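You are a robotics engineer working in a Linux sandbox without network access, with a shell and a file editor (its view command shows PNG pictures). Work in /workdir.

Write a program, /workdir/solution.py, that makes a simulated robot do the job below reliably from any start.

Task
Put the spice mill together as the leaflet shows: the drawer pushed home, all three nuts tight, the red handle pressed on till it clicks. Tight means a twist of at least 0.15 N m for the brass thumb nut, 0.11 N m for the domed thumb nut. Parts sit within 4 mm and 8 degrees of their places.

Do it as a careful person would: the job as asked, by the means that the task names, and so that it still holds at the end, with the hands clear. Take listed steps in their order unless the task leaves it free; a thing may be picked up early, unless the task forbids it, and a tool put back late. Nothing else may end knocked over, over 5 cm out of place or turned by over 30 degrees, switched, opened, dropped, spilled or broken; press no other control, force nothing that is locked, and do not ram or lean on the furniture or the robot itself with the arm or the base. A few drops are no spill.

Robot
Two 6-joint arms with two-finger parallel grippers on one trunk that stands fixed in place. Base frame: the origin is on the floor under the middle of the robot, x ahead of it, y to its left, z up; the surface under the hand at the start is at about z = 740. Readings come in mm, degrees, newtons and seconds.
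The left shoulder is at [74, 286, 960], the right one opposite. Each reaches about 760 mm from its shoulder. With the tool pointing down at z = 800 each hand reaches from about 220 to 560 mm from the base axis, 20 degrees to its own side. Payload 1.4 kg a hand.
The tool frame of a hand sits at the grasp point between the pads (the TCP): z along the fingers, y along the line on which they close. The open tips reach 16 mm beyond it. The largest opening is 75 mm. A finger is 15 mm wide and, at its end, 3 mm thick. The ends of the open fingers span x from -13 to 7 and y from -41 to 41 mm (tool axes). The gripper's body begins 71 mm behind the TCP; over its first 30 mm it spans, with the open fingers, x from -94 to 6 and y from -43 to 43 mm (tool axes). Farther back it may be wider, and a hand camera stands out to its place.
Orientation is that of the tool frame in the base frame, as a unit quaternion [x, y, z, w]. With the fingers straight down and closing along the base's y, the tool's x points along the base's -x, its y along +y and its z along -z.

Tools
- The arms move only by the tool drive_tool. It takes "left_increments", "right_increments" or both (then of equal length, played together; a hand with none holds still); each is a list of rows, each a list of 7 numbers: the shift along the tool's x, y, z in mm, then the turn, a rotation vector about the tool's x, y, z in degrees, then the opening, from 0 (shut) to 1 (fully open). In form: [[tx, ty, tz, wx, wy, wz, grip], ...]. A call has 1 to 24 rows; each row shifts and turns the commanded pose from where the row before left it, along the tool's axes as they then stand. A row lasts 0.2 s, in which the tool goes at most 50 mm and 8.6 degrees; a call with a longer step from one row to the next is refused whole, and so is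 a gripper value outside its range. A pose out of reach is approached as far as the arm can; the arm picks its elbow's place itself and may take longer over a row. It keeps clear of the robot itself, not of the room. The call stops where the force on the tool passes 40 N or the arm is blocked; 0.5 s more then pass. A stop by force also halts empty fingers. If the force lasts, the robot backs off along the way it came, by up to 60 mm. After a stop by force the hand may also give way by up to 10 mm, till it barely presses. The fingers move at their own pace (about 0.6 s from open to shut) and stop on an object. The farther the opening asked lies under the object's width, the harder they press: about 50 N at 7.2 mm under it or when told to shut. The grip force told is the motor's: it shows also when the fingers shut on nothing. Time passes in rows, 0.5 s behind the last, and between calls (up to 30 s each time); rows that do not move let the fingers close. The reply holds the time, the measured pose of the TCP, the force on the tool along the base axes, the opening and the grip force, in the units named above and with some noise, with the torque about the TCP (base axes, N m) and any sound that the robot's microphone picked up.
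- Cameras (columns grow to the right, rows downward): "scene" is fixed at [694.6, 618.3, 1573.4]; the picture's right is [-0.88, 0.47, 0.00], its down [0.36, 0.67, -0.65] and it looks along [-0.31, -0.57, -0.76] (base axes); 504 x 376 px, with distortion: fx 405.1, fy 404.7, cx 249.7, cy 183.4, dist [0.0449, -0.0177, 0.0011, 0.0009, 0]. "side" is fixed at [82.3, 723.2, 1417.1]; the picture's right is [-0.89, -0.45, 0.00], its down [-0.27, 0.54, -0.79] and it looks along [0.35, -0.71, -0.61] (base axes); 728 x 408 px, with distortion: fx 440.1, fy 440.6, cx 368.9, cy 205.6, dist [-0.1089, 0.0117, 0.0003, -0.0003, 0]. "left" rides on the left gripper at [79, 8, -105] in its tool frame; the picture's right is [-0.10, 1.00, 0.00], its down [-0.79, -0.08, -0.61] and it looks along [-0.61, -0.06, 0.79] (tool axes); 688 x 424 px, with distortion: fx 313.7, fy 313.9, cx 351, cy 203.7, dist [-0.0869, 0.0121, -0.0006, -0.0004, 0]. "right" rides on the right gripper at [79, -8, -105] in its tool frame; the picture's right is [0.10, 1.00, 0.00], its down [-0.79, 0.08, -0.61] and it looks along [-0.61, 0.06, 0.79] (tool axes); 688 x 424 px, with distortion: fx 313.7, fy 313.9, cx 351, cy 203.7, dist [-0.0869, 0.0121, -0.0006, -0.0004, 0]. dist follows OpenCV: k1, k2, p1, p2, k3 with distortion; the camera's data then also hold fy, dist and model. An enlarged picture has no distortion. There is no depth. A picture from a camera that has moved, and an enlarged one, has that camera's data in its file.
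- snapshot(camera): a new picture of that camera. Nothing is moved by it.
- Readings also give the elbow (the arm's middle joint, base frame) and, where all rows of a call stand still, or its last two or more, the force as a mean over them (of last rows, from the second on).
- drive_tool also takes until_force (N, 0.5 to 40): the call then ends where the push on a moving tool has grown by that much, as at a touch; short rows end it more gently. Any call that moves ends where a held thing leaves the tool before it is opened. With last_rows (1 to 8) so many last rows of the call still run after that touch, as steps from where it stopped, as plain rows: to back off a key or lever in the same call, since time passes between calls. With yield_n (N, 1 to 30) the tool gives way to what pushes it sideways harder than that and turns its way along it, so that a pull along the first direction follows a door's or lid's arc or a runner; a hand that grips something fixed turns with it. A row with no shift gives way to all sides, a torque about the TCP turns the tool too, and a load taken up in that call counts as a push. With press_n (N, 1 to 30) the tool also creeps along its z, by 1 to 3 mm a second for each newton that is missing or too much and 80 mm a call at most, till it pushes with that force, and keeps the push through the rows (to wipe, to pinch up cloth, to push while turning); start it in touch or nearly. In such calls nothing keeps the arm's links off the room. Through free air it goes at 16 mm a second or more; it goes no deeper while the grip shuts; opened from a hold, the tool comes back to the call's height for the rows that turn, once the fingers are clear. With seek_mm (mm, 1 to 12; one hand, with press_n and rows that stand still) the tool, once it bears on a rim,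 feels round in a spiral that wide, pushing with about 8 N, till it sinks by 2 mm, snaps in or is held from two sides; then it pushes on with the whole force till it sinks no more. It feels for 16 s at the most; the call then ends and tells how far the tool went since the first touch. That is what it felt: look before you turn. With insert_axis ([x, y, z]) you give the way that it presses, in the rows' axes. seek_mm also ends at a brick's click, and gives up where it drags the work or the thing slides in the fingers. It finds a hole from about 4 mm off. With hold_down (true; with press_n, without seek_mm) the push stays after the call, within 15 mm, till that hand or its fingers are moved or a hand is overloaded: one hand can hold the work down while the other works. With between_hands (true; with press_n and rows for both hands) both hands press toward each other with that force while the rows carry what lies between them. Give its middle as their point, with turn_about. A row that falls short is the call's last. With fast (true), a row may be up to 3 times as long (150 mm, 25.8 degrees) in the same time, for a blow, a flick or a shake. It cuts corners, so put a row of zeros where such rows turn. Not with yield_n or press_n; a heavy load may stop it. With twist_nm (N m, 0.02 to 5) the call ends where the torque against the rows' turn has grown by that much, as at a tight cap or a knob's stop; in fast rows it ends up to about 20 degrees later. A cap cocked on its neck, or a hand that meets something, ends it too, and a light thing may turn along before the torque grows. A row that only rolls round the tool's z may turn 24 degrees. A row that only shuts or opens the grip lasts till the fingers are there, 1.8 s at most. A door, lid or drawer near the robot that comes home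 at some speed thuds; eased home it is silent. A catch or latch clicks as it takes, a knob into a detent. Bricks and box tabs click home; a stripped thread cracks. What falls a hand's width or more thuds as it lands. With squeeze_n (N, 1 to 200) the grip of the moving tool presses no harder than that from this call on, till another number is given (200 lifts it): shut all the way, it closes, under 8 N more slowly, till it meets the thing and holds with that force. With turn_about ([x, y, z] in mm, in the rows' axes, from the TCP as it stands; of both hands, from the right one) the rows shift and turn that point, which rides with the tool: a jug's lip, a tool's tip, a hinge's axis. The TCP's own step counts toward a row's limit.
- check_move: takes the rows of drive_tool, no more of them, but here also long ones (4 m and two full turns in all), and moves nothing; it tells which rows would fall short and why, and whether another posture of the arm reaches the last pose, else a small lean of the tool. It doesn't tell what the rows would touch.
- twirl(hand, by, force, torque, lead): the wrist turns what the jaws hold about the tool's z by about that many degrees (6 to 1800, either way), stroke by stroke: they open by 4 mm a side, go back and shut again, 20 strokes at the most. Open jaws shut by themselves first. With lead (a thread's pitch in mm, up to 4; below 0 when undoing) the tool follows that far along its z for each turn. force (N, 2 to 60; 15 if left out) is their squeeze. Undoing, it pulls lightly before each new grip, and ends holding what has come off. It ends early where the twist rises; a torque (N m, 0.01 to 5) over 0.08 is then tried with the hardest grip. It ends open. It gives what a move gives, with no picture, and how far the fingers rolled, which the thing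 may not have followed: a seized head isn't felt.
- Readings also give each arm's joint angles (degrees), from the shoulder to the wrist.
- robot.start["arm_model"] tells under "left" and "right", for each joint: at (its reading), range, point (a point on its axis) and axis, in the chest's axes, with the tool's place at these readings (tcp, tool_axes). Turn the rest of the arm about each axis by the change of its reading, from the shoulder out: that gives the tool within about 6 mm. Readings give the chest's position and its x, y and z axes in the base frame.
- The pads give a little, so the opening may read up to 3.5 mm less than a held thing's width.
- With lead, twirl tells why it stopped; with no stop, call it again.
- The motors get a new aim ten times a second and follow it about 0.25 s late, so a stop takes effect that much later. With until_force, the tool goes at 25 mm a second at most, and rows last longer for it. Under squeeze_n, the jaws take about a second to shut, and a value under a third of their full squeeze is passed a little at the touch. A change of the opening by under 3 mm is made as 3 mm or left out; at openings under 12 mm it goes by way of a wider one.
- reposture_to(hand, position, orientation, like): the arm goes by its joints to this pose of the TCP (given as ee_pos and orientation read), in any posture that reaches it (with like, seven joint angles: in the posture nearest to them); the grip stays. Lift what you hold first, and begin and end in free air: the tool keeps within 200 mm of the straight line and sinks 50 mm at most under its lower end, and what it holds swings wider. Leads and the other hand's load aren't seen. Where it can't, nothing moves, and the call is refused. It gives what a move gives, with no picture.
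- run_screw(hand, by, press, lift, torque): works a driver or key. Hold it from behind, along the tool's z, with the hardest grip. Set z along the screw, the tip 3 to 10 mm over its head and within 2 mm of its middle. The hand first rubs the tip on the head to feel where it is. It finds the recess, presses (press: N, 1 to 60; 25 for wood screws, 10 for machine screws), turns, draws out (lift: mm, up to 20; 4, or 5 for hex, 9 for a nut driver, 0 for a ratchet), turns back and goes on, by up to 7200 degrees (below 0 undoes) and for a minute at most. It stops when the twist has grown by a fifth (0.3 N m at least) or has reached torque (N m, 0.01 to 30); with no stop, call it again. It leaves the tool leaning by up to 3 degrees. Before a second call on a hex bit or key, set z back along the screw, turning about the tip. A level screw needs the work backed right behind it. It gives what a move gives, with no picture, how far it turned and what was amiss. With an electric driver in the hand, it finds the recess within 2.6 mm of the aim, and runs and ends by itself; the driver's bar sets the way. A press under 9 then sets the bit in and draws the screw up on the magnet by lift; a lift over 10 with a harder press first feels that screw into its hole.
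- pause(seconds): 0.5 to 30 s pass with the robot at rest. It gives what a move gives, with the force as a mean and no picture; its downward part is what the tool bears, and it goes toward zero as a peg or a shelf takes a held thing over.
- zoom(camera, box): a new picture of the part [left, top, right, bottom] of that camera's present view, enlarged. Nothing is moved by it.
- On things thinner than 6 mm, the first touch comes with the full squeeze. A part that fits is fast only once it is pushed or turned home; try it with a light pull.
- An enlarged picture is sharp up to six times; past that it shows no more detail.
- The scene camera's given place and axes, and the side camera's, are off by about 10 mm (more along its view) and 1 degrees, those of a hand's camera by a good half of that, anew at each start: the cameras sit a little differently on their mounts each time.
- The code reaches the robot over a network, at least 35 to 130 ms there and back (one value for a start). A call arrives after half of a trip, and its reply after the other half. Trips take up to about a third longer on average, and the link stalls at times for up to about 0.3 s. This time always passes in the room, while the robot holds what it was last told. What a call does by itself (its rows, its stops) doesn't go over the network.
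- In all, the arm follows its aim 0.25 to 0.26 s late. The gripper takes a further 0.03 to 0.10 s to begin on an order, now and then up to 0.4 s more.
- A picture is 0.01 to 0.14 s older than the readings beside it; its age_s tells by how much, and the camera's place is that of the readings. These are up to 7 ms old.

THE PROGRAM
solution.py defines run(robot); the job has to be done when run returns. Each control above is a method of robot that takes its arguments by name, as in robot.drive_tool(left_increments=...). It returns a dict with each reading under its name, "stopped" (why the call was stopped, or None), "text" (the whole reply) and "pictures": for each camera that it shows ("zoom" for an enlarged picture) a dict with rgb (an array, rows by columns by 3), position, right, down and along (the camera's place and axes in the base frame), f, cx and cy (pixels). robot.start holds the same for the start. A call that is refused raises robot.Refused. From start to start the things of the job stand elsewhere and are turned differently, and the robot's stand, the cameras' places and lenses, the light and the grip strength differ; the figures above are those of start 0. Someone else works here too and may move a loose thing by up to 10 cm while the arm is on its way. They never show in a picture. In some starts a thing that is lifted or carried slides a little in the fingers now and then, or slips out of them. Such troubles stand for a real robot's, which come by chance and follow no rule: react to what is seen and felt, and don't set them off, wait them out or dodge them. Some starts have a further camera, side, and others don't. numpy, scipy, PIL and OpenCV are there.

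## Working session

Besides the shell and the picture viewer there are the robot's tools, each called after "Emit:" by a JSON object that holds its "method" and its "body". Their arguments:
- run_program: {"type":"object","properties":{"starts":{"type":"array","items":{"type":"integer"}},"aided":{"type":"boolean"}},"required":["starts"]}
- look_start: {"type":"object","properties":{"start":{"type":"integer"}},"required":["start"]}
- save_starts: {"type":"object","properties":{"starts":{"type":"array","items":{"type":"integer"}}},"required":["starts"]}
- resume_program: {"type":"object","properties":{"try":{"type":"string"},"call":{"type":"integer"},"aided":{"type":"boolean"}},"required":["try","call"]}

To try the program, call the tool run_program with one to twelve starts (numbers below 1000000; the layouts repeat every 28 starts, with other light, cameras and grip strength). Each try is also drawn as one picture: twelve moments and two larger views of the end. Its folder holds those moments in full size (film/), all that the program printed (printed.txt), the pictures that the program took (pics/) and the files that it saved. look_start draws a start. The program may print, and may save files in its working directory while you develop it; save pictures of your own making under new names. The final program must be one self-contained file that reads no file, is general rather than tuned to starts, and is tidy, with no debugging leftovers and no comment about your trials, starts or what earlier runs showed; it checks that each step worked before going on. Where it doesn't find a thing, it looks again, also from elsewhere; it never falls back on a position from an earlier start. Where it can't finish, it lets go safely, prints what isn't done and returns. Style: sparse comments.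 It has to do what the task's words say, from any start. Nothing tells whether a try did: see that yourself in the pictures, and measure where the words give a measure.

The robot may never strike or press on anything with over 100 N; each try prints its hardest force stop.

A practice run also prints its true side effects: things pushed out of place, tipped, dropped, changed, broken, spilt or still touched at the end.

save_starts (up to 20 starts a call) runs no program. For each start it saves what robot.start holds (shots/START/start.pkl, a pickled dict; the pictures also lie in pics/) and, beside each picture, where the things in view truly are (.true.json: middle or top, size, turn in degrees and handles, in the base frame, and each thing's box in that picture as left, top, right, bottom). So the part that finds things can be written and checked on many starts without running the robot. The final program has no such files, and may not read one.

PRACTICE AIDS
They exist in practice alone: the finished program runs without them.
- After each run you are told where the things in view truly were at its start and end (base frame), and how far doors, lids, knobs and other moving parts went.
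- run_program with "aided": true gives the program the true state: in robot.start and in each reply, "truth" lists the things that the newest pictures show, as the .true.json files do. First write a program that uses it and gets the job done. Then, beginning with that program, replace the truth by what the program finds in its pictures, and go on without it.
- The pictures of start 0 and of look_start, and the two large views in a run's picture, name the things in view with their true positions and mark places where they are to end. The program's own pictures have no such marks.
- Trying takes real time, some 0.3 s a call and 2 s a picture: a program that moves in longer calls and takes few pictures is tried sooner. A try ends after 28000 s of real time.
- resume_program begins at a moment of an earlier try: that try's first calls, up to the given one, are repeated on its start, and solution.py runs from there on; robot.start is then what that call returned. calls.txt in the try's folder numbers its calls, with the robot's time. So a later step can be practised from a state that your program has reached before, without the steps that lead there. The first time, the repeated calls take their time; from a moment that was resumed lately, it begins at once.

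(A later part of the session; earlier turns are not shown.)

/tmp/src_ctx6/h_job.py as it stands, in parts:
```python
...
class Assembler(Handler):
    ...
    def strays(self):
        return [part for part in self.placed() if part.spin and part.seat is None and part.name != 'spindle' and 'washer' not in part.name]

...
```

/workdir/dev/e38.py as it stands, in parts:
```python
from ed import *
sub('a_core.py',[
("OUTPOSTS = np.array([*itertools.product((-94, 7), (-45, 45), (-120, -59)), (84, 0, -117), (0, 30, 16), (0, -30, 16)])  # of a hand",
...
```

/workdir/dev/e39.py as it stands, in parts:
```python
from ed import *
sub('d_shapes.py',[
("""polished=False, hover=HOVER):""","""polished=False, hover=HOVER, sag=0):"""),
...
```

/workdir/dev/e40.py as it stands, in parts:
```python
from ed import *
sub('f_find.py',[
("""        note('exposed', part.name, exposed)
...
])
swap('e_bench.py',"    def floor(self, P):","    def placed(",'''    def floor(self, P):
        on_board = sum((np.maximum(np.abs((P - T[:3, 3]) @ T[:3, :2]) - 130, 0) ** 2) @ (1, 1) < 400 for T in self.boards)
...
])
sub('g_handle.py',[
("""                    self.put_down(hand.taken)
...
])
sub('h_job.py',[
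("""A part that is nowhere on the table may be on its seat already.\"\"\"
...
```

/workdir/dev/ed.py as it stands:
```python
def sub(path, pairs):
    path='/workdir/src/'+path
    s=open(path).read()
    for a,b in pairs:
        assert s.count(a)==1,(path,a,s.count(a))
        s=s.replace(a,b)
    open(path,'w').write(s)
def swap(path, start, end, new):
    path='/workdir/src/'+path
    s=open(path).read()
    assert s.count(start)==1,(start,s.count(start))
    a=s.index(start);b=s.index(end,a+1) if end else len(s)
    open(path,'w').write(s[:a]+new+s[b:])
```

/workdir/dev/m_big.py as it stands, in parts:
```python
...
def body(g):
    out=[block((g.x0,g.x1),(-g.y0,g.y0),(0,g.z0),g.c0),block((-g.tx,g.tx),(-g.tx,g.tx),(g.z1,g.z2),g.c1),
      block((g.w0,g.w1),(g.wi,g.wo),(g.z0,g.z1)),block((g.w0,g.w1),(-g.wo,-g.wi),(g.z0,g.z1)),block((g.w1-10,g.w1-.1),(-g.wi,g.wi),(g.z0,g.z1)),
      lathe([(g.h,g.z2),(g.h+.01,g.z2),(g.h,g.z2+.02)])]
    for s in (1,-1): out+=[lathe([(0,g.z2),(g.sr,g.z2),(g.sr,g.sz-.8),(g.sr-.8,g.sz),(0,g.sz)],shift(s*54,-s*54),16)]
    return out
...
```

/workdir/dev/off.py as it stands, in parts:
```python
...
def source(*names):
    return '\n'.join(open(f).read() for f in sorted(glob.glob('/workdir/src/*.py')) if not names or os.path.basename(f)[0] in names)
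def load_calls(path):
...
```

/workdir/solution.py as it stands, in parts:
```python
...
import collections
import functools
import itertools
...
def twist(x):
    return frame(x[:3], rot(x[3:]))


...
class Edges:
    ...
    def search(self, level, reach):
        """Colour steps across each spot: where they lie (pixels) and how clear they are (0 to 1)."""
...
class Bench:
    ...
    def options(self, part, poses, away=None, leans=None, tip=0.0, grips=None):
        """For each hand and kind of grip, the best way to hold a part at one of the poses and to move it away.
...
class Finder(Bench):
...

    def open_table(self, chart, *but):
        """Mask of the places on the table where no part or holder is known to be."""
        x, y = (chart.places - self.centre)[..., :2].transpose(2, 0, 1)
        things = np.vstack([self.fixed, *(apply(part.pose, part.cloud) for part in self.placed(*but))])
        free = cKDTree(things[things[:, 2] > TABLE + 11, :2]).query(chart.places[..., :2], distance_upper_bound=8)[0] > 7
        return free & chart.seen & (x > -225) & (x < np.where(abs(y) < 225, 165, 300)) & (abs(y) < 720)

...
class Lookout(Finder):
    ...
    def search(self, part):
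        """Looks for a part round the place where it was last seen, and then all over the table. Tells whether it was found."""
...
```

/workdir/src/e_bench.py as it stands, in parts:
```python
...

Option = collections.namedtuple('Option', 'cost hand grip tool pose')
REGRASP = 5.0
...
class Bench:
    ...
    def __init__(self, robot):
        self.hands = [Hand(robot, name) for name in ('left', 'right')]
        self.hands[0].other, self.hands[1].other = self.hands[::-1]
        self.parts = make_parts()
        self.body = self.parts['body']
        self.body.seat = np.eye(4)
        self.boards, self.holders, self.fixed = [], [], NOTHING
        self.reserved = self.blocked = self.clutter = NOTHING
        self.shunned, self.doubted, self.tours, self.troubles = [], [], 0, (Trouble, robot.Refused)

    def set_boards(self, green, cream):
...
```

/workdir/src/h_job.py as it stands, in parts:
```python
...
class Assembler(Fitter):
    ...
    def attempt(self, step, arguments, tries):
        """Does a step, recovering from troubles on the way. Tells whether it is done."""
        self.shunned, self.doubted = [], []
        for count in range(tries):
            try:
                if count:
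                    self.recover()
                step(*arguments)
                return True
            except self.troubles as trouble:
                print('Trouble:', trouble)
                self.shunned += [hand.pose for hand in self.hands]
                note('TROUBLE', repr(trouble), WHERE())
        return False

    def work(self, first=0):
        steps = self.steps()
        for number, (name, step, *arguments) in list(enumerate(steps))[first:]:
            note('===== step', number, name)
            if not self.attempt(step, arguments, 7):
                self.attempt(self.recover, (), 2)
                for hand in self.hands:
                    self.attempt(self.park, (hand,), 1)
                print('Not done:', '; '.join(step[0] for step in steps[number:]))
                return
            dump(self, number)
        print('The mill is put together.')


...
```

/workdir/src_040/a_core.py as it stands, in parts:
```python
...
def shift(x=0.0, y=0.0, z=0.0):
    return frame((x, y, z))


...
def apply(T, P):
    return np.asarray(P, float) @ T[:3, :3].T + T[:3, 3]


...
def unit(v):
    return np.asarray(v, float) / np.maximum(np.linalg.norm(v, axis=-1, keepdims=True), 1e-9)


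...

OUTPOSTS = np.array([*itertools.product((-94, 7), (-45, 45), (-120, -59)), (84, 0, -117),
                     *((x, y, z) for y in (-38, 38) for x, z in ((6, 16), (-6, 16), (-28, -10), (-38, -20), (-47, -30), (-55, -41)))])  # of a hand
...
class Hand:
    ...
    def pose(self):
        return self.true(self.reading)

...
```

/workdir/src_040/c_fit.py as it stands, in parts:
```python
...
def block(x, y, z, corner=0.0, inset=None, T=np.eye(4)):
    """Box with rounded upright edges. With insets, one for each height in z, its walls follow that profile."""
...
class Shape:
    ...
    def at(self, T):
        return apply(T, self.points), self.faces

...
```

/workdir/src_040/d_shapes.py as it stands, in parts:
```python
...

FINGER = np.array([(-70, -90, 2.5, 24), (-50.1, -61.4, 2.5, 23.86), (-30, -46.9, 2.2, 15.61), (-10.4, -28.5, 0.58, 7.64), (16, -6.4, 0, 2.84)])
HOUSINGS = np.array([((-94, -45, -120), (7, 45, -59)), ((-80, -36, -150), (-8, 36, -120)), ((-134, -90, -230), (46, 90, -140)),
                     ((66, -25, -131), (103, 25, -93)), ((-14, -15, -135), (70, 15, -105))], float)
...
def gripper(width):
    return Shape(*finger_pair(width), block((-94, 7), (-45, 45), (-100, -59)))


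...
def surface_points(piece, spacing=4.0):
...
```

```bash
cd /workdir; cat src/b_calib.py src/c_fit.py; cat dev/rec.py dev/aid.py dev/dbg.py | head -80; python3 -c "import pyflakes" ; python3 -c "import pycodestyle"; python3 --version
```

```text
# ---------------------------------------------------------------- self-calibration

def table_features(view):
    """Features of the picture as it would look from straight above: table places, rays and descriptors."""
    scale, side, margin = 0.9, 267, 27
    clear, places, descriptors = view.clear(8), [], []
    logs = np.log(cv2.cvtColor(view.rgb, cv2.COLOR_RGB2GRAY).astype(np.float32) + 10)
    ticks = np.arange(-margin, side + margin, scale)
    inner = np.outer(*[(ticks >= 0) & (ticks < side)] * 2)
    sift = cv2.SIFT_create(900, contrastThreshold=0.02)
    for tile in itertools.product(side * np.array([-1.5, -0.5, 0.5]), repeat=2):
        corner = view.pose[:2, 3] + 120 * unit(view.pose[:2, 2]) + tile
        x, y = np.meshgrid(ticks + corner[0], ticks + corner[1])
        uv = view.project(np.dstack([x, y, np.full_like(x, TABLE)]))
        mask = cv2.erode(view.sample(clear, uv) * view.inside(uv), np.ones((11, 11)))
        mask *= inner & (np.hypot(x - view.pose[0, 3], y - view.pose[1, 3]) < 460)
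        grey = view.sample(logs, uv)
        grey = cv2.GaussianBlur(grey, (0, 0), 1) - cv2.GaussianBlur(grey, (0, 0), 9)
        grey = (128 + 100 * np.tanh(grey / 0.06)).astype(np.uint8)
        points = [cv2.KeyPoint(*at, size, 0, 0, octave) for at, (size, octave) in
                  {k.pt: (k.size, k.octave) for k in sift.detect(grey, mask)}.items()]
        if points:
            points, described = sift.compute(grey, points)
            places += [np.array(k.pt) * scale - margin + corner for k in points]
            descriptors.append(described.astype(np.uint8))
    return np.float32(places), view.rays(view.project(np.c_[places, np.full(len(places), TABLE)])), np.vstack(descriptors)


def match_views(views):
    """Pairs of rays that meet on the table: (first view, second view, first ray, second ray)."""
    features = [table_features(v) for v in views]
    random, found = np.random.default_rng(0), []
    for i, j in itertools.combinations(range(len(views)), 2):
        (xa, ra, da), (xb, rb, db) = features[i], features[j]
        reach = 45 if views[i].hand is views[j].hand else 72
        near = np.all([np.abs(p[:, None] - q) < reach for p, q in zip(np.int16(xa.T), np.int16(xb.T))], axis=0)
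        unlike, best = cv2.batchDistance(da, db, cv2.CV_32F, K=2, mask=near.view(np.uint8))
        a = np.flatnonzero((unlike[:, 0] < 0.75 * unlike[:, 1]) & (best[:, 1] >= 0))
        if len(a) < 15:
            continue
        agree = cv2.findHomography(xa[a], xb[best[a, 0]], cv2.RANSAC, 2.5)[1]
        if agree is not None and agree.sum() >= 15:
            a = random.permutation(a[agree.ravel() > 0])[:50]
            found.append((np.full(len(a), i), np.full(len(a), j), ra[a], rb[best[a, 0]]))
    if len(found) < len(views):
        raise Trouble('the table shows too little to calibrate the arms on')
    return [np.concatenate(column) for column in zip(*found)]


def transfer_error(A, B, a, b, height):
    """How far each ray of A, followed to the table, misses its ray in B (pixels), and the other way round."""
    def miss(A, B, a, b):
        ray = np.einsum('nij,nj->ni', A[:, :3, :3], a)
        spot = A[:, :3, 3] + ray * (height - A[:, 2, 3:]) / ray[:, 2:]
        seen = np.einsum('nji,nj->ni', B[:, :3, :3], spot - B[:, :3, 3])
        return (seen[:, :2] / seen[:, 2:] - b[:, :2]) * 314
    return np.c_[miss(A, B, a, b), miss(B, A, b, a)]


def calibrate(hands, views):
    """Finds the joints' offsets and sag that make all views of the table agree."""
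    first, second, a, b = match_views(views)
    count, own = len(views), 21
    spread = np.r_[np.tile([2, 1, 1, 1.5, 2.5, 3, 1, 0.5, 1, 0.15, 0.15, 0.01, 0.1, 0.06, 0.08, 3, 3, 3, 0.4, 0.8, 0.01], len(hands)),
                   np.tile([0.15, 0.25, 0.25, 0.25, 0.05, 0.05, 0.05], count)]
    extra = own * len(hands)

    def camera(x, k):
        hand = views[k].hand
        mine, each = x[own * hands.index(hand):][:own], x[extra + 7 * k:][:7]
        hand.offsets, hand.tip = mine[:6], twist(mine[6:12])
        hand.sag = np.r_[0, mine[12:15] + (0.45, 0.25, 0.73), 0.9, 0]
        hand.root = frame(hand.kin.base) @ twist(mine[15:]) @ frame(-hand.kin.base)
        return hand.true(views[k].reading, each[0]) @ hand.camera @ twist(each[1:])

    x = np.zeros(len(spread))
    nudges = [twist(1e-3 * e) for e in np.eye(6)]
    for scale in (40, 20, 10, 6, 4, 3, 2, 1.5, 1.5, 1.5):
        poses = np.array([camera(x, k) for k in range(count)])
        chain = np.zeros((count, 6, len(x)))
        for k in range(count):
            start = own * hands.index(views[k].hand)
            for n in (*range(start, start + own), *range(extra + 7 * k, extra + 7 * k + 7)):
                change = inv(poses[k]) @ camera(x + 1e-2 * (np.arange(len(x)) == n), k)
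                chain[k, :, n] = np.r_[change[:3, 3], rotvec(change)] * 1e2
        A, B = poses[first], poses[second]
        error = transfer_error(A, B, a, b, TABLE)
        slopes = np.stack([transfer_error(A @ d, B, a, b, TABLE) for d in nudges] +
                          [transfer_error(A, B @ d, a, b, TABLE) for d in nudges], axis=2)
        slopes = (slopes - error[..., None]) * 1e3
        weight = 0.1 / (1 + (error ** 2).sum(1) / scale ** 2) ** 2
        index = np.c_[first[:, None] * 6 + np.arange(6), second[:, None] * 6 + np.arange(6)]
        H, g = np.zeros((6 * count, 6 * count)), np.zeros(6 * count)
        np.add.at(H, (index[:, :, None], index[:, None]), np.einsum('nki,nkj,n->nij', slopes, slopes, weight))
        np.add.at(g, index, np.einsum('nki,nk,n->ni', slopes, error, weight))
        chain = chain.reshape(6 * count, -1)
        x = x - np.linalg.solve(chain.T @ H @ chain + np.diag(spread ** -2.0), chain.T @ g + x / spread ** 2)
    for k, view in enumerate(views):
        view.hand.locate(view, camera(x, k))
    good = np.linalg.norm(error, axis=1) < 2.5
    note('calib', round(good.mean(), 2), good.sum(), x[:extra].reshape(2, -1), x[extra:].reshape(-1, 7).std(0))
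    if good.mean() < 0.4:
        raise Trouble('the views of the table do not agree')


def find_mount(hand, view):
    """Finds where the camera sits from a picture of the open fingers. Tells whether they showed."""
    view.pose, view.blocks = hand.nominal, []
    fingers, seen = fit(Shape(*finger_pair(view.width), crease=180), [view], np.eye(4), (5, 4, 6, 0.4, 0.4, 0.4))
    hand.camera = inv(fingers) @ hand.nominal
    return seen > 0.6


# ---------------------------------------------------------------- fitting shapes to pictures

def loft(rings, T=np.eye(4)):
    """Mesh through anticlockwise rings of points that run up the outside and down the inside."""
    count, sides = np.shape(rings)[:2]
    here = np.arange(count * sides)
    beside = here - here % sides + (here + 1) % sides
    faces = np.r_[np.c_[here, beside, beside + sides], np.c_[here, beside + sides, here + sides]]
    return apply(T, np.reshape(rings, (-1, 3))), faces % len(here)


def solid(rings, T=np.eye(4)):
    ends = [np.broadcast_to(np.mean(ring, axis=0), np.shape(ring)) for ring in (rings[0], rings[-1])]
    return loft([ends[0], *rings, ends[1]], T)


def lathe(profile, T=np.eye(4), sides=28):
    """Round mesh with the given (radius, height) profile."""
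    circle = np.array([direction(360 * k / sides) for k in range(sides)]) * (1 + 3.3 / sides ** 2)
    return loft([circle * r + UP * z for r, z in profile], T)


def block(x, y, z, corner=0.0, inset=None, T=np.eye(4)):
    """Box with rounded upright edges. With insets, one for each height in z, its walls follow that profile."""
    def ring(height, inset):
        radius = max(corner - inset, 0.01)
        return [(x[i] + (1 - 2 * i) * (inset + radius), y[j] + (1 - 2 * j) * (inset + radius), height) + radius * direction(90 * k + a)
                for k, (i, j) in enumerate(((1, 1), (0, 1), (0, 0), (1, 0))) for a in ((0, 30, 60, 90) if corner else (45,))]
    return solid([ring(*level) for level in zip(z, inset or (0, 0))], T)


class Shape:
    """A triangle mesh that knows which of its edges show from where."""

    def __init__(self, *pieces, crease=38):
        starts = np.cumsum([0] + [len(points) for points, _ in pieces])
        self.points = np.vstack([points for points, _ in pieces])
        faces = np.vstack([faces + start for (_, faces), start in zip(pieces, starts)])
        a, b, c = self.points[faces.T]
        normals = np.cross(b - a, c - a)
        real = np.linalg.norm(normals, axis=1) > 1e-6
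        self.faces, self.normals = faces[real], unit(normals[real])
        ends = np.sort(self.faces[:, [0, 1, 1, 2, 2, 0]].reshape(-1, 2), axis=1)
        order = np.lexsort(ends.T)
        pair = np.flatnonzero((ends[order[1:]] == ends[order[:-1]]).all(1))
        self.edges, self.sides = ends[order[pair]], np.c_[order[pair], order[pair + 1]] // 3
        self.sharp = np.prod(self.normals[self.sides], axis=1).sum(1) < np.cos(np.radians(crease))

    def at(self, T):
        return apply(T, self.points), self.faces

    def outline(self, eye, spacing):
        """Evenly spaced spots on the edges that face the eye: their edges' ends and how far along they lie."""
        facing = (((eye - self.points[self.faces[:, 0]]) * self.normals).sum(1) > 0)[self.sides]
        ends = self.edges[(facing[:, 0] != facing[:, 1]) | self.sharp & facing[:, 0]]
        a, b = unit(self.points[ends.T] - eye)
        length = np.r_[0, np.cumsum(np.linalg.norm(a - b, axis=1) + 1e-9)]
        spots = np.interp(np.arange(spacing / 2, length[-1], spacing), length, np.arange(len(length)))
        return ends[spots.astype(int)], (spots % 1)[:, None]


def hidden(eye, P, pieces):
    """Which of the points lie behind one of the meshes."""
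    corners = np.vstack([points[faces] for points, faces in pieces]) - eye
    volume = np.linalg.det(corners)
    inverse = np.linalg.inv(corners[volume < -1e-3]).astype(np.float32)
    a, b, c = (P - eye).astype(np.float32) @ inverse.transpose(2, 1, 0)
    return ((np.minimum(np.minimum(a, b), c) >= 0) & (a + b + c > 1.004)).any(1)


class Edges:
    """The spots on a shape's edges that a view should show."""

    def __init__(self, view, shape, T, others=(), spacing=6.0, most=400):
        eye = view.pose[:3, 3]
        self.view = view
        span = np.ptp(shape.points, axis=0).max() / norm(eye - apply(T, shape.points.mean(0)))
        ends, share = shape.outline(apply(inv(T), eye), min(spacing / view.f[0], span / 9))
        a, b = shape.points[ends.T]
        P = a + share * (b - a)
        keep = np.flatnonzero(view.inside(view.project(apply(T, P)), 4))
        keep = keep[::len(keep) // (2 * most) + 1]
        keep = keep[~hidden(eye, apply(T, P[keep]), [shape.at(T), *view.blocks, *others])]
        self.ends, self.share, self.P, self.along = ends[keep], share[keep], P[keep], unit(b - a)[keep]
        self.place(T)

    def place(self, T):
        self.uv = self.view.project(apply(T, self.P))
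        self.tangent = unit(self.view.project(apply(T, self.P + 0.1 * self.along)) - self.uv)
        self.normal = self.tangent[:, ::-1] * (1, -1)

    def slopes(self, T):
        """Pixels by which each spot moves for each of the six small motions of the shape."""
        return np.stack([self.view.project(apply(T @ nudge, self.P)) - self.uv for nudge in NUDGES], axis=2) * 1e3

    def search(self, level, reach):
        """Colour steps across each spot: where they lie (pixels) and how clear they are (0 to 1)."""
        size, t = 2 ** level, np.arange(-reach - 2, reach + 3)
        across = self.uv[:, None] / size + self.normal[:, None] * t[:, None]
        strip = sum(self.view.sample(self.view.level(level), across + s * self.tangent[:, None]) for s in (-2.5, -1.2, 0, 1.2, 2.5)) / 5
        step = np.linalg.norm(strip[:, 2:] - strip[:, :-2], axis=2)
        before, step, after = step[:, :-2], step[:, 1:-1], step[:, 2:]
        contrast = step / (strip[:, 2:-2].mean(2) + 40)
        clear = (step > before) * (step >= after) * contrast ** 2 / (contrast ** 2 + 0.09 ** 2)
        return size * (t[2:-2] + np.clip((after - before) / (2 * (2 * step - before - after) + 1e-6), -0.5, 0.5)), clear


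NUDGES = [twist(1e-3 * e) for e in np.eye(6)]


def slide(edges, T, spread, level, count):
    """Different poses that line a shape up with the picture, sought by trial over its whole likely range."""
    gradient, some = edges.view.gradient(level), slice(None, None, len(edges.P) // 120 + 1)
    uv, normal = edges.uv[some, None] / 2 ** level, edges.normal[some, None].astype(np.float32)
    slopes = edges.slopes(T)[some] * spread / 2 ** level
    metric = np.einsum('nij,nik->jk', slopes, slopes) / len(uv)
    jitter = np.linalg.cholesky(np.linalg.inv(metric + 4 * np.eye(6))).T
    random = np.random.default_rng(0)
    steps = random.normal(size=(4000, 6)) * random.uniform(0.3, 1.5, (4000, 1))
    for size in (2.0, 1.2, 0.7, 0.0):
        score = edge_strength(edges.view.sample(gradient, uv + (slopes @ steps.T).transpose(0, 2, 1)), normal).mean(0)
        ranked, best = steps[np.argsort(0.004 * (steps ** 2).sum(1) - score)], []
        while len(ranked) and len(best) < (40 if size else count):
            best.append(ranked[0])
            ranked = ranked[((ranked - ranked[0]) @ metric * (ranked - ranked[0])).sum(1) > (1 if size else 4)]
        steps = np.r_[best, np.repeat(best, 25, axis=0) + size * random.normal(size=(25 * len(best), 6)) @ jitter]
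    return [T @ twist(step * spread) for step in best]


def edge_strength(gradient, normal):
    """How clearly (0 to 1) a picture's gradient shows an edge with this normal."""
    x, y = normal[..., 0], normal[..., 1]
    power = np.maximum(gradient[..., 0] * (x * x - y * y) + gradient[..., 1] * 2 * x * y - 0.5 * gradient[..., 2], 0)
    return power / (power + 0.002 + 0.2 * gradient[..., 2])


def snap(shape, views, guess, T, spread, others, levels):
    """Draws a shape onto the nearest edges. Returns its pose and the share of its edges that show there."""
    for level in levels:
        found = [e for e in (Edges(view, shape, T, others) for view in views) if len(e.P)]
        if not found:
            return T, 0.0
        across = np.vstack([np.einsum('nij,ni->nj', e.slopes(T), e.normal) for e in found])
        places, clear = (np.vstack(column) for column in zip(*(e.search(level, 6) for e in found)))
        off = inv(guess) @ T
        off, x = np.r_[off[:3, 3], rotvec(off)], np.zeros(6)
        for blur in np.array([2.5, 2.5, 2, 1.5, 1.2, 1, 0.8, 0.8]) * 2 ** level:
            near = clear * np.exp(-0.5 * ((places - (across @ x)[:, None]) / blur) ** 2)
            weight = near / (near.sum(1, keepdims=True) + 0.15) * 0.1 / blur ** 2
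            x = np.linalg.solve(across.T * weight.sum(1) @ across + np.diag(spread ** -2), across.T @ (weight * places).sum(1) - off / spread ** 2)
        T = T @ twist(x)
    return T, float((clear * np.exp(-0.5 * ((places - (across @ x)[:, None]) / 1.3) ** 2)).max(1).mean())


def fit(shape, views, guess, spread, others=(), tries=3):
    """Pose of a shape from its edges in the views, and the share of them that show.
    Spread tells how far it may lie from the guess, in its own axes."""
    spread, edges = np.array(spread, float), Edges(views[-1], shape, guess, others)
    if len(edges.P) < 12:
        return guess, 0.0
    top = int(np.clip(np.log2(np.ptp(edges.uv, axis=0).max() / 45), 0, 2))
    starts = [guess] + (slide(edges, guess, spread, top, tries) if tries else [])
    T = max((snap(shape, views, guess, T, spread, others, (top, max(top - 1, 0))) for T in starts), key=lambda found: found[1])[0]
    return snap(shape, views, guess, T, spread, others, (0, 0))


def refit(pieces, views, pivot, spread, others=(), tries=3):
    """How well meshes show in the views, and the motion that brings them onto their edges. Spread is given in the pivot's axes."""
    shape = Shape(*[(apply(inv(pivot), points), faces) for points, faces in pieces])
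    T, seen = fit(shape, views, pivot, spread, others, tries)
    return seen, T @ inv(pivot)
# development only: records the robot's replies for offline replay
import pickle as _pk, time as _time, builtins as _bi
class Recorder:
    def __init__(s, robot):
        s._r=robot; s.Refused=robot.Refused; s.start=robot.start; s.calls=0; s.truth=robot.start.get('truth'); s.now=0
        s._f=open('calls.pkl','wb'); s._put('start',{},robot.start)
    def _put(s,name,k,r):
        r=dict(r)
        r['pictures']={c:{a:b for a,b in p.items() if a!='rgb'} for c,p in r.get('pictures',{}).items()}
        _pk.dump((name,k,r),s._f); s._f.flush()
    def __getattr__(s,name):
        def f(**k):
            try: r=getattr(s._r,name)(**k)
            except s.Refused as e:
                s._put(name,k,{'refused':str(e)}); raise
            s.calls+=1; s._put(name,k,r); s.truth=r.get('truth',s.truth); s.now=r.get('time',s.now)
            odd=[l for l in r.get('text','').split('\n') if l and not l.startswith(('time:','left_','right_','chest','left joints','right joints'))]
            if odd and name not in('zoom','snapshot'): note('>>',name,' | '.join(odd)[:400])
            return r
        return f
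_LOG=[None,None]
def note(*a):
    if _LOG[0] is None: _LOG[0]=open('out.txt','w')
    r=_LOG[1]
    _bi.print('[%d %.0fs]'%(r.calls,r.now) if r is not None else '',*[np.round(x,2) if isinstance(x,(np.ndarray,float,np.floating)) else x for x in a],file=_LOG[0],flush=True)
np.set_printoptions(suppress=True,linewidth=170,precision=2)
def truth(robot,name):
    return [t for t in robot.start['truth'] if name in t['name']]
# development only: fills the bench from the truth
NAMES={'wooden mill body':('body',90,(-1,0)),'mill drawer':('drawer',90,(-36.5,0)),'ring burr':('ring burr',0,(0,0)),'burr spindle':('spindle',0,(0,0)),'iron hopper':('hopper',0,(0,0)),
 'white spacer':('spacer',0,(0,0)),'brass setting wheel':('wheel',0,(0,0)),'iron crank':('crank',0,(-42.5,0)),'domed thumb nut':('domed nut',0,(0,0)),'red crank handle':('handle',0,(0,0)),
 'washer':('washer',0,(0,0)),'brass thumb nut':('brass nut',0,(0,0))}
def from_truth(B,things,G=np.eye(4)):
    seen=set();bd={}
    for t in things:
        if 'board' in t['name']: bd[t['name'][0]]=G@standing([*t['centre'][:2],750],wrap(t['yaw'],90));continue
        if t['name'] not in NAMES: continue
        n,dy,o=NAMES[t['name']]
        if n in('washer','brass nut'): n=('second ' if n in seen else 'first ')+n;seen.add(n.split(' ',1)[1])
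        p=B.parts[n];c=np.array(t['centre'],float)
        if t['tilt']>45: p.pose=G@lying(p,c-UP*p.radius,t['yaw'])
        else: p.pose=G@standing(np.r_[c[:2],t['foot_top_z'][0] if t['tilt']<4 else c[2]-p.height/2],t['yaw']+dy)@shift(*o)
        p.tilt=t['tilt']
    B.set_boards(bd['g'],bd['c'])
def shot_truth(s):
    import json,glob
    T={}
    for f in glob.glob(f'/workdir/shots/{s}/pics/*.true.json'):
        for t in json.load(open(f))['things']: T[t['name'],round(t['centre'][0]),round(t['centre'][1])]=t
    return list(T.values())
import os as _os, traceback as _tb, sys as _sys
_N=[0]
def DEBUG(view,items,text):
    im=view.rgb.copy()
    for n,(shape,T) in enumerate(items):
        try: e=Edges(view,shape,T,[s.at(t) for m,(s,t) in enumerate(items) if m!=n],spacing=7,most=1000)
        except Exception: continue
        for u in e.uv: cv2.circle(im,tuple(int(v) for v in np.round(u*16)),14,[(0,255,0),(255,0,255),(0,255,255)][n%3],-1,cv2.LINE_AA,4)
    c=_LOG[1].calls if _LOG[1] else 0
    cv2.putText(im,'%d %s'%(c,text),(3,18),0,.7,(255,255,0),2,cv2.LINE_AA)
    _N[0]+=1;cv2.imwrite('d%04d_%03d.jpg'%(c,_N[0]),im[...,::-1])
def WHERE():
    return ' < '.join('%s:%d'%(f.name,f.lineno) for f in _tb.extract_tb(_sys.exc_info()[2])[::-1][:6])
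def TELL(B,hand):
    if not _LOG[1] or not _LOG[1].truth: return
    p=B.parts['domed nut'];hand.look(p.corners(p.pose),90)
    T={t['name'][:6]:t for t in _LOG[1].truth}
    if 'domed ' in T and 'burr s' in T: note('rel',wrap(T['domed ']['yaw']-T['burr s']['yaw']),'spindle',T['burr s']['yaw'],[(t['yaw'],t['tilt']) for n,t in T.items() if n in ('iron c','wooden')])
def dump(B,tag):
    S={'hands':[{k:(v.name if k=='part' and v else v._replace(hand=None,grip=tuple(v.grip))[:] if k=='taken' and v else v) for k,v in vars(h).items() if k not in('robot','reply','kin','lens','other')} for h in B.hands],
       'parts':{n:{k:v for k,v in vars(p).items() if k in('pose','seat','last')} for n,p in B.parts.items()},'boards':B.boards,'more':{k:getattr(B,k) for k in('reserved','clutter','tours','blocked')},'calls':_LOG[1].calls}
    _pk.dump(S,open('state_%s.pkl'%tag,'wb'));note('=== state',tag,'cpu %.0f'%_time.process_time())
def restore(B,path):
    S=_pk.load(open(path,'rb'))
    for h,v in zip(B.hands,S['hands']):
        vars(h).update(v);h.part=h.part and B.parts[h.part];h.taken=h.taken and Option(h.taken[0],h,Grip(*h.taken[2]),*h.taken[3:])
    for n,v in S['parts'].items(): vars(B.parts[n]).update(v)
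    if S['boards']: B.set_boards(*S['boards'])
    vars(B).update(S['more']);_LOG[1].calls=S['calls']
def resumed(robot,run,tag):
Python 3.13.15Traceback (most recent call last):
  File "<string>", line 1, in <module>
    import pyflakes
ModuleNotFoundError: No module named 'pyflakes'
Traceback (most recent call last):
  File "<string>", line 1, in <module>
    import pycodestyle
ModuleNotFoundError: No module named 'pycodestyle'
```

```bash
cd /workdir; grep -l CRASH runs/03[7-9]*/printed.txt runs/040*/printed.txt; cd dev; cat > e_.py <<'EOF'
from ed import *
sub('e_bench.py',[
("""        self.shunned, self.doubted, self.tours, self.troubles = [], [], 0, (Trouble, robot.Refused)
""","""        self.shunned, self.doubted, self.tours = [], [], 0
"""),])
sub('h_job.py',[
("""            except self.troubles as trouble:
""","""            except Exception as trouble:
"""),
("""        \"\"\"Does a step, recovering from troubles on the way. Tells whether it is done.\"\"\"""","""        \"\"\"Does a step, recovering from whatever goes wrong on the way. Tells whether it is done.\"\"\""""),
("""        \"\"\"Turns a brass nut, stroke by stroke, until the wrist feels that it is tight.\"\"\"""","""        \"\"\"Turns a brass nut down, stroke by stroke, until the wrist feels it bite, and then slowly up to the full twist.\"\"\""""),
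])
EOF
python3 e_.py; cat > /workdir/mk_final.py <<'EOF'
import ast, glob, re, sys, collections, builtins
text=''.join(open(f).read() for f in sorted(glob.glob('/workdir/src/*.py')))
def dev(n):
    if isinstance(n,ast.IfExp): n=n.body
    return isinstance(n,ast.Call) and isinstance(n.func,ast.Name) and n.func.id in('note','DEBUG','dump','TELL')
drop=set()
for n in ast.walk(ast.parse(text)):
    if isinstance(n,ast.Expr) and dev(n.value): drop|=set(range(n.lineno,n.end_lineno+1))
text=''.join(l for k,l in enumerate(text.splitlines(True),1) if k not in drop)
for a,b in [("def work(self, first=0):","def work(self):"),("list(enumerate(steps))[first:]","enumerate(steps)")]:
    assert text.count(a)==1,a
    text=text.replace(a,b)
text=text.rstrip('\n')+'\n'
tree=ast.parse(text)
out=sys.argv[1] if sys.argv[1:] else '/workdir/solution.py'
open(out,'w').write(text)
compile(text,out,'exec')
# scan
words=collections.Counter(re.findall(r'[A-Za-z_]\w*',re.sub(r'"""[\s\S]*?"""|#.*','',text)))
print('once:',[w for w,c in words.items() if c==1 and any(isinstance(n,(ast.FunctionDef,ast.ClassDef)) and n.name==w or isinstance(n,ast.Name) and n.id==w and isinstance(n.ctx,ast.Store) or isinstance(n,ast.arg) and n.arg==w for n in ast.walk(tree))])
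st={n.attr for n in ast.walk(tree) if isinstance(n,ast.Attribute) and isinstance(n.ctx,ast.Store)};ld={n.attr for n in ast.walk(tree) if isinstance(n,ast.Attribute) and isinstance(n.ctx,ast.Load)}
print('attrs never read:',st-ld)
print('methods never used:',[n.name for c in tree.body if isinstance(c,ast.ClassDef) for n in c.body if isinstance(n,ast.FunctionDef) and n.name not in ld and n.name!='__init__'])
top={n.name for n in tree.body if isinstance(n,(ast.FunctionDef,ast.ClassDef))}|{m.id for n in tree.body if isinstance(n,ast.Assign) for t in n.targets for m in ast.walk(t) if isinstance(m,ast.Name)}|{'collections','functools','itertools','cv2','np','cKDTree'}
for f in [n for n in tree.body if isinstance(n,ast.FunctionDef)]+[n for c in tree.body if isinstance(c,ast.ClassDef) for n in c.body if isinstance(n,ast.FunctionDef)]:
    s={n.id for n in ast.walk(f) if isinstance(n,ast.Name) and isinstance(n.ctx,ast.Store)}|{n.arg for n in ast.walk(f) if isinstance(n,ast.arg)}|{n.name for n in ast.walk(f) if isinstance(n,(ast.FunctionDef,ast.ExceptHandler)) and n is not f}
    l={n.id for n in ast.walk(f) if isinstance(n,ast.Name) and isinstance(n.ctx,ast.Load)}
    if s-l-{'_','self',None}: print('unused in',f.name,s-l-{'_','self',None})
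    if l-s-top-set(dir(builtins)): print('UNDEFINED in',f.name,l-s-top-set(dir(builtins)))
print('lines',text.count('\n'),'longest',max(map(len,text.split('\n'))),'over 150:',sum(len(l)>150 for l in text.split('\n')))
print([l for l in text.split('\n') if re.search(r'open\(|truth|_tb|_pk|pickle',l) and 'def open' not in l])
EOF
cd /workdir; python3 mk_final.py /tmp/final.py; grep -n "#" /tmp/final.py | grep -v "# ---"; awk 'length>145' /tmp/final.py
```

```text
once: []
attrs never read: {'ends', 'share'}
methods never used: ['force']
unused in gripper_corners {'inner'}
unused in __init__ {'merit'}
unused in work {'name'}
lines 2286 longest 153 over 150: 3
[]
112:                     *((x, y, z) for y in (-38, 38) for x, z in ((6, 16), (-6, 16), (-28, -10), (-38, -20), (-47, -30), (-55, -41)))])  # of a hand
240:SOFTNESS = np.array([0.72, 0.72, 0.72, 5.5, 5.5, 5.5])  # degrees for each N m
241:FRICTION = np.array([0.16, 0.27, 0.26, 0.22, 0.13, 0.15])  # degrees by which a moving joint trails
737:SHELF = block((-100, 157), (-440, 440), (840, 860))  # the robot's own
743:ASLANT = 1000  # leans from here on label the grips that take a lying part askew
821:# Colours as the logarithms of green, of red over green and of blue over green.
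1796:THREAD = 2200.0  # degrees that run a nut down
2043:# Ways in for the drawer's nose (x, y, z, yaw): straight, down the mill's face, or one corner first and then sideways to the wall.
                     *((x, y, z) for y in (-38, 38) for x, z in ((6, 16), (-6, 16), (-28, -10), (-38, -20), (-47, -30), (-55, -41)))])  # of a hand
            x = np.linalg.solve(across.T * weight.sum(1) @ across + np.diag(spread ** -2), across.T @ (weight * places).sum(1) - off / spread ** 2)
    tips = [(x, side * (width / 2 + y), z) for z, back, inner, outer in FINGER[[0, 4]] for x in (back, 6) for y in (0, outer) for side in (1, -1)]
              *(block((9, 41), (-4, 4), (34.4, 38.2), T=T) for T in turns), *(block((28, 88), (-12.05, 12.05), (0, 3.5), 6.3, T=T) for T in turns),
    spindle = [(0, 0), (3, 0), (3, 10), (13.5, 10), (8, 29.3), (3.93, 29.3), (3.93, 109.7), (2.85, 110.4), (2.85, 122.8), (2.05, 123.6), (0, 123.6)]
    dome = [(3.2, 0.8), (4.05, 0), (10.4, 0), (10.9, 0.5), (10.9, 13.7), (10.65, 13.9), (10, 16.7), (8.05, 19.7), (4.8, 22), (0, 23), (0, 10), (3.2, 10)]
            glint = np.clip((lamp[:, 0] + lamp[:, 2] - np.percentile(blue, 75, axis=1)) / 0.6, 0, 1) / (1 + ((lamp[:, 1:] / 0.25) ** 2).sum(1) ** 2)
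                neighbours = [other for other in self.strays() if goals and 0 < norm(other.middle - part.middle) < 140 and self.ease(other) < np.inf]
        puts = [put for puts, _ in rests for put in puts.values() if put.hand is hand and (put.grip is grip or part.spin and put.grip.lean == grip.lean)]
        self.blocked = np.vstack([apply(hand.pose, surface_points(block(*box.T), 8)) for box in HOUSINGS] + [surface_points(gripper(13).at(hand.pose))])
            option = min(self.options(knob, [self.body.pose @ shift(-108, 0, 24)], self.body.pose[:3, 0] * -out).values(), key=score, default=None)
```

```bash
cd /workdir; for d in runs/040_start*; do echo -n "$d: "; grep -h "RAMP domed nut \(0 \|0.11\|0.26\)\| rel " $d/out.txt | sed -e 's/np.float64//g; s/\[[0-9]* [0-9]*s\]//; s/RAMP domed nut//; s/spindle.*//; s/\[(.*//' | tr '\n' ' '; awk '/step 17/{f=1} /step 18/{f=0} f&&/ stroke /{printf "%s/%d ", $4,$5}' $d/out.txt; echo; done; for d in runs/039_start*; do echo -n "$d: "; awk '/step 17/{f=1} /step 18/{f=0} f&&/ stroke /{printf "%s/%d ", $4,$5} f&&/ rel /{printf "rel %s ", $4}' $d/out.txt; echo; done; grep -h "torque" runs/039_start113/out.txt | tail -3
```

```text
runs/040_start117:   0 (-27.0, -178.0)   0.11 (-32.0, 176.0)    0.26 (-36.0, 5.0)   rel -47.0  1/3 2/2 3/2 
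runs/040_start118:   0 (-126.0, -151.0)   0.11 (-129.0, -151.0)    0.26 (-135.0, 83.0)   rel -148.0  1/47 2/2 3/2 
runs/040_start120:   0 (143.0, 176.0)   0.11 (139.0, 175.0)    0.26 (135.0, 46.0)   rel 126.0  1/42 2/2 3/2 
runs/040_start122:   0 (68.0, -152.0)   0.11 (63.0, -152.0)    0.26 (60.0, 79.0)   rel 51.0  1/36 2/7 3/4 
runs/040_start123:   0 (162.0, -121.0)   0.11 (158.0, -122.0)    0.26 (154.0, 115.0)   rel 151.0  1/3 2/2 3/3 
runs/040_start124:   0 (159.0, 178.0)   0.11 (149.0, 160.0)    0.26 (149.0, -8.0)   rel 137.0  1/7 2/2 3/2 
runs/040_start125:   0 (18.0, -172.0)   0.11 (14.0, 147.0)    0.26 (13.0, -31.0)   rel 3.0  1/3 2/1 3/2 
runs/040_start126:   0 (-116.0, -154.0)   0.11 (-120.0, -156.0)    0.26 (-124.0, 44.0)   rel -134.0  1/2 2/1 3/2 
runs/040_start127:   0 (177.0, 176.0)   0.11 (171.0, 174.0)    0.26 (169.0, -2.0)   rel 160.0  1/3 2/2 3/2 
runs/040_start128:   0 (-118.0, 180.0)   0.11 (-123.0, 178.0)    0.26 (-127.0, 43.0)   rel -131.0  1/7 2/3 3/2 
runs/040_start131:   0 (155.0, -177.0)   0.11 (152.0, -178.0)    0.26 (145.0, 22.0)   rel 136.0  1/4 2/2 3/2 
runs/040_start133:   0 (-9.0, -151.0)   0.11 (-14.0, -153.0)    0.26 (-18.0, 70.0)   rel -25.0  1/4 2/1 3/1 
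runs/039_start113: 1/11 2/2 3/2 rel 156.0 
runs/039_start114: 1/22 2/2 3/2 rel -101.0 
runs/039_start115: 1/19 2/3 3/3 rel 151.0 
runs/039_start116: 1/29 2/3 3/1 rel -38.0 
runs/039_start121: 1/12 2/3 3/1 rel -1.0 
runs/039_start129: 1/12 2/6 3/3 rel 120.0 
runs/039_start130: 1/13 2/5 3/6 rel -85.0 
runs/039_start132: 1/10 2/3 3/4 rel 160.0 
runs/039_start134: 1/25 2/2 3/2 rel -125.0 
runs/039_start135: 1/25 2/2 3/1 rel 151.0 
runs/039_start136: 1/12 2/4 3/6 rel 100.0 
runs/039_start137: 1/28 2/2 3/2 rel 152.0 
[703 1367s] >> drive_tool stopped in row 3 (left hand): the torque grew by the amount asked; the commanded pose is now the measured one
[707 1374s] >> drive_tool stopped in row 2 (left hand): the torque grew by the amount asked; the commanded pose is now the measured one
[711 1382s] >> drive_tool stopped in row 3 (left hand): the torque grew by the amount asked; the commanded pose is now the measured one
```

```bash
cd /workdir/dev; cat > e_.py <<'EOF'
from ed import *
sub('c_fit.py',[
("""        self.ends, self.share, self.P, self.along = ends[keep], share[keep], P[keep], unit(b - a)[keep]
""","""        self.P, self.along = P[keep], unit(b - a)[keep]
"""),
("""            x = np.linalg.solve(across.T * weight.sum(1) @ across + np.diag(spread ** -2), across.T @ (weight * places).sum(1) - off / spread ** 2)
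""","""            x = np.linalg.solve(across.T * weight.sum(1) @ across + np.diag(spread ** -2),
                                across.T @ (weight * places).sum(1) - off / spread ** 2)
"""),])
sub('a_core.py',[
("""OUTPOSTS = np.array([*itertools""","""# The points of a hand that stand out farthest.
OUTPOSTS = np.array([*itertools"""),
("""(-55, -41)))])  # of a hand""","""(-55, -41)))])"""),])
sub('d_shapes.py',[
("""    tips = [(x, side * (width / 2 + y), z) for z, back, inner, outer in FINGER[[0, 4]] for x in (back, 6) for y in (0, outer) for side in (1, -1)]
""","""    tips = [(x, side * (width / 2 + y), z) for z, back, _, outer in FINGER[[0, 4]] for x in (back, 6) for y in (0, outer) for side in (1, -1)]
"""),
("""T=T) for T in turns), *(block((28, 88)""","""T=T) for T in turns),
              *(block((28, 88)"""),
("""(3.93, 109.7), (2.85, 110.4), ""","""(3.93, 109.7),
               (2.85, 110.4), """),
("""(10.65, 13.9), (10, 16.7), ""","""(10.65, 13.9),
            (10, 16.7), """),
("""FINGER = np.array([(-70""","""# Sections of a finger along the tool's z: z, its back in x, and its inner and outer face in y.
FINGER = np.array([(-70"""),
])
sub('f_find.py',[
("""            glint = np.clip((lamp[:, 0] + lamp[:, 2] - np.percentile(blue, 75, axis=1)) / 0.6, 0, 1) / (1 + ((lamp[:, 1:] / 0.25) ** 2).sum(1) ** 2)
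""","""            glint = np.clip((lamp[:, 0] + lamp[:, 2] - np.percentile(blue, 75, axis=1)) / 0.6, 0, 1)
            glint = glint / (1 + ((lamp[:, 1:] / 0.25) ** 2).sum(1) ** 2)
"""),])
sub('g_handle.py',[
("""                neighbours = [other for other in self.strays() if goals and 0 < norm""","""                neighbours = [other for other in self.strays()
                              if goals and 0 < norm"""),
("""for put in puts.values() if put.hand is hand and (put.grip""","""for put in puts.values()
                if put.hand is hand and (put.grip"""),])
sub('h_job.py',[
("""        self.blocked = np.vstack([apply(hand.pose, surface_points(block(*box.T), 8)) for box in HOUSINGS] + [surface_points(gripper(13).at(hand.pose))])
""","""        housings = [apply(hand.pose, surface_points(block(*box.T), 8)) for box in HOUSINGS]
        self.blocked = np.vstack([*housings, surface_points(gripper(13).at(hand.pose))])
"""),
("""            option = min(self.options(knob, [self.body.pose @ shift(-108, 0, 24)], self.body.pose[:3, 0] * -out).values(), key=score, default=None)
""","""            options = self.options(knob, [self.body.pose @ shift(-108, 0, 24)], self.body.pose[:3, 0] * -out)
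            option = min(options.values(), key=score, default=None)
"""),])
EOF
python3 e_.py; cd /workdir; python3 - <<'EOF'
s=open('mk_final.py').read()
s=s.replace('''("list(enumerate(steps))[first:]","enumerate(steps)")]''','''("(name, step, *arguments) in list(enumerate(steps))[first:]","(_, step, *arguments) in enumerate(steps)"),
 ("""    @property
    def force(self):
        return np.array(self.reply[self.name + '_contact_force'])

""","")]''')
open('mk_final.py','w').write(s)
EOF
python3 mk_final.py; tail -45 solution.py; grep -n "self.ends\|\.share" solution.py; grep -n "robot\b" solution.py; cp solution.py dev/final_041.py
```

```text
once: []
attrs never read: set()
methods never used: []
unused in __init__ {'merit'}
lines 2293 longest 145 over 150: 0
[]
                ('draw the mill within reach', self.draw_mill),
                ('put the ring burr in', self.stack, 'ring burr', [shift(z=60)], 16),
                ('put the spindle in', self.stack, 'spindle', [shift(z=52)], 35, (12, 0), 5.5),
                ('put the hopper on', self.stack, 'hopper', [shift(z=76) @ turn(z=yaw) for yaw in (-45, 135)], 65, (30, 17, 0)),
                *(('put the %s on' % name, self.stack, name, [stud @ shift(z=79.5)], 20.7, (9,), 16) for name, stud in washers),
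                *(step for name, stud in nuts for step in (('put the %s on' % name, self.stack, name, [stud @ shift(z=89)], 11.2),
                                                           ('tighten the ' + name, self.tighten_brass, name))),
                ('put the spacer on', self.stack, 'spacer', [shift(z=126)], 49.6, (25, 0), 16),
                ('put the wheel on', self.stack, 'wheel', [shift(z=138)], 37.6, (15, 0), 10),
                ('put the crank on', self.stack, 'crank', [CRANK], 28.6, (10, 0)),
                ('put the domed nut on', self.stack, 'domed nut', [shift(z=169)], 6.6),
                ('run the domed nut down', self.run_down_dome),
                ('tighten the domed nut', self.tighten_dome),
                ('press the handle on', self.fit_handle),
                ('turn the crank to its place', self.set_crank),
                ('check the drawer and clear the hands', self.finish)]

    def attempt(self, step, arguments, tries):
        """Does a step, recovering from whatever goes wrong on the way. Tells whether it is done."""
        self.shunned, self.doubted = [], []
        for count in range(tries):
            try:
                if count:
                    self.recover()
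                step(*arguments)
                return True
            except Exception as trouble:
                print('Trouble:', trouble)
                self.shunned += [hand.pose for hand in self.hands]
        return False

    def work(self):
        steps = self.steps()
        for number, (_, step, *arguments) in enumerate(steps):
            if not self.attempt(step, arguments, 7):
                self.attempt(self.recover, (), 2)
                for hand in self.hands:
                    self.attempt(self.park, (hand,), 1)
                print('Not done:', '; '.join(step[0] for step in steps[number:]))
                return
        print('The mill is put together.')


def run(robot):
    Assembler(robot).work()
165:        """Room between the hand and the robot's own shelf and the arm's foot."""
248:    def __init__(self, robot, name):
249:        self.robot, self.name, self.reply = robot, name, robot.start
250:        self.kin = Kinematics(robot.start['arm_model'][name], np.array(robot.start['chest position']))
254:        self.lens = View(robot.start['pictures'][name])
319:            self.reply = self.robot.drive_tool(**{self.name + '_increments': rows[k:k + 24]}, **options)
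335:        """Takes up the command where the robot has left it."""
394:            picture = self.robot.snapshot(camera=self.name)['pictures'][self.name]
403:            picture = self.robot.zoom(camera=self.name, box=box)['pictures']['zoom']
736:SHELF = block((-100, 157), (-440, 440), (840, 860))  # the robot's own
937:    def __init__(self, robot):
938:        self.hands = [Hand(robot, name) for name in ('left', 'right')]
2292:def run(robot):
2293:    Assembler(robot).work()
```

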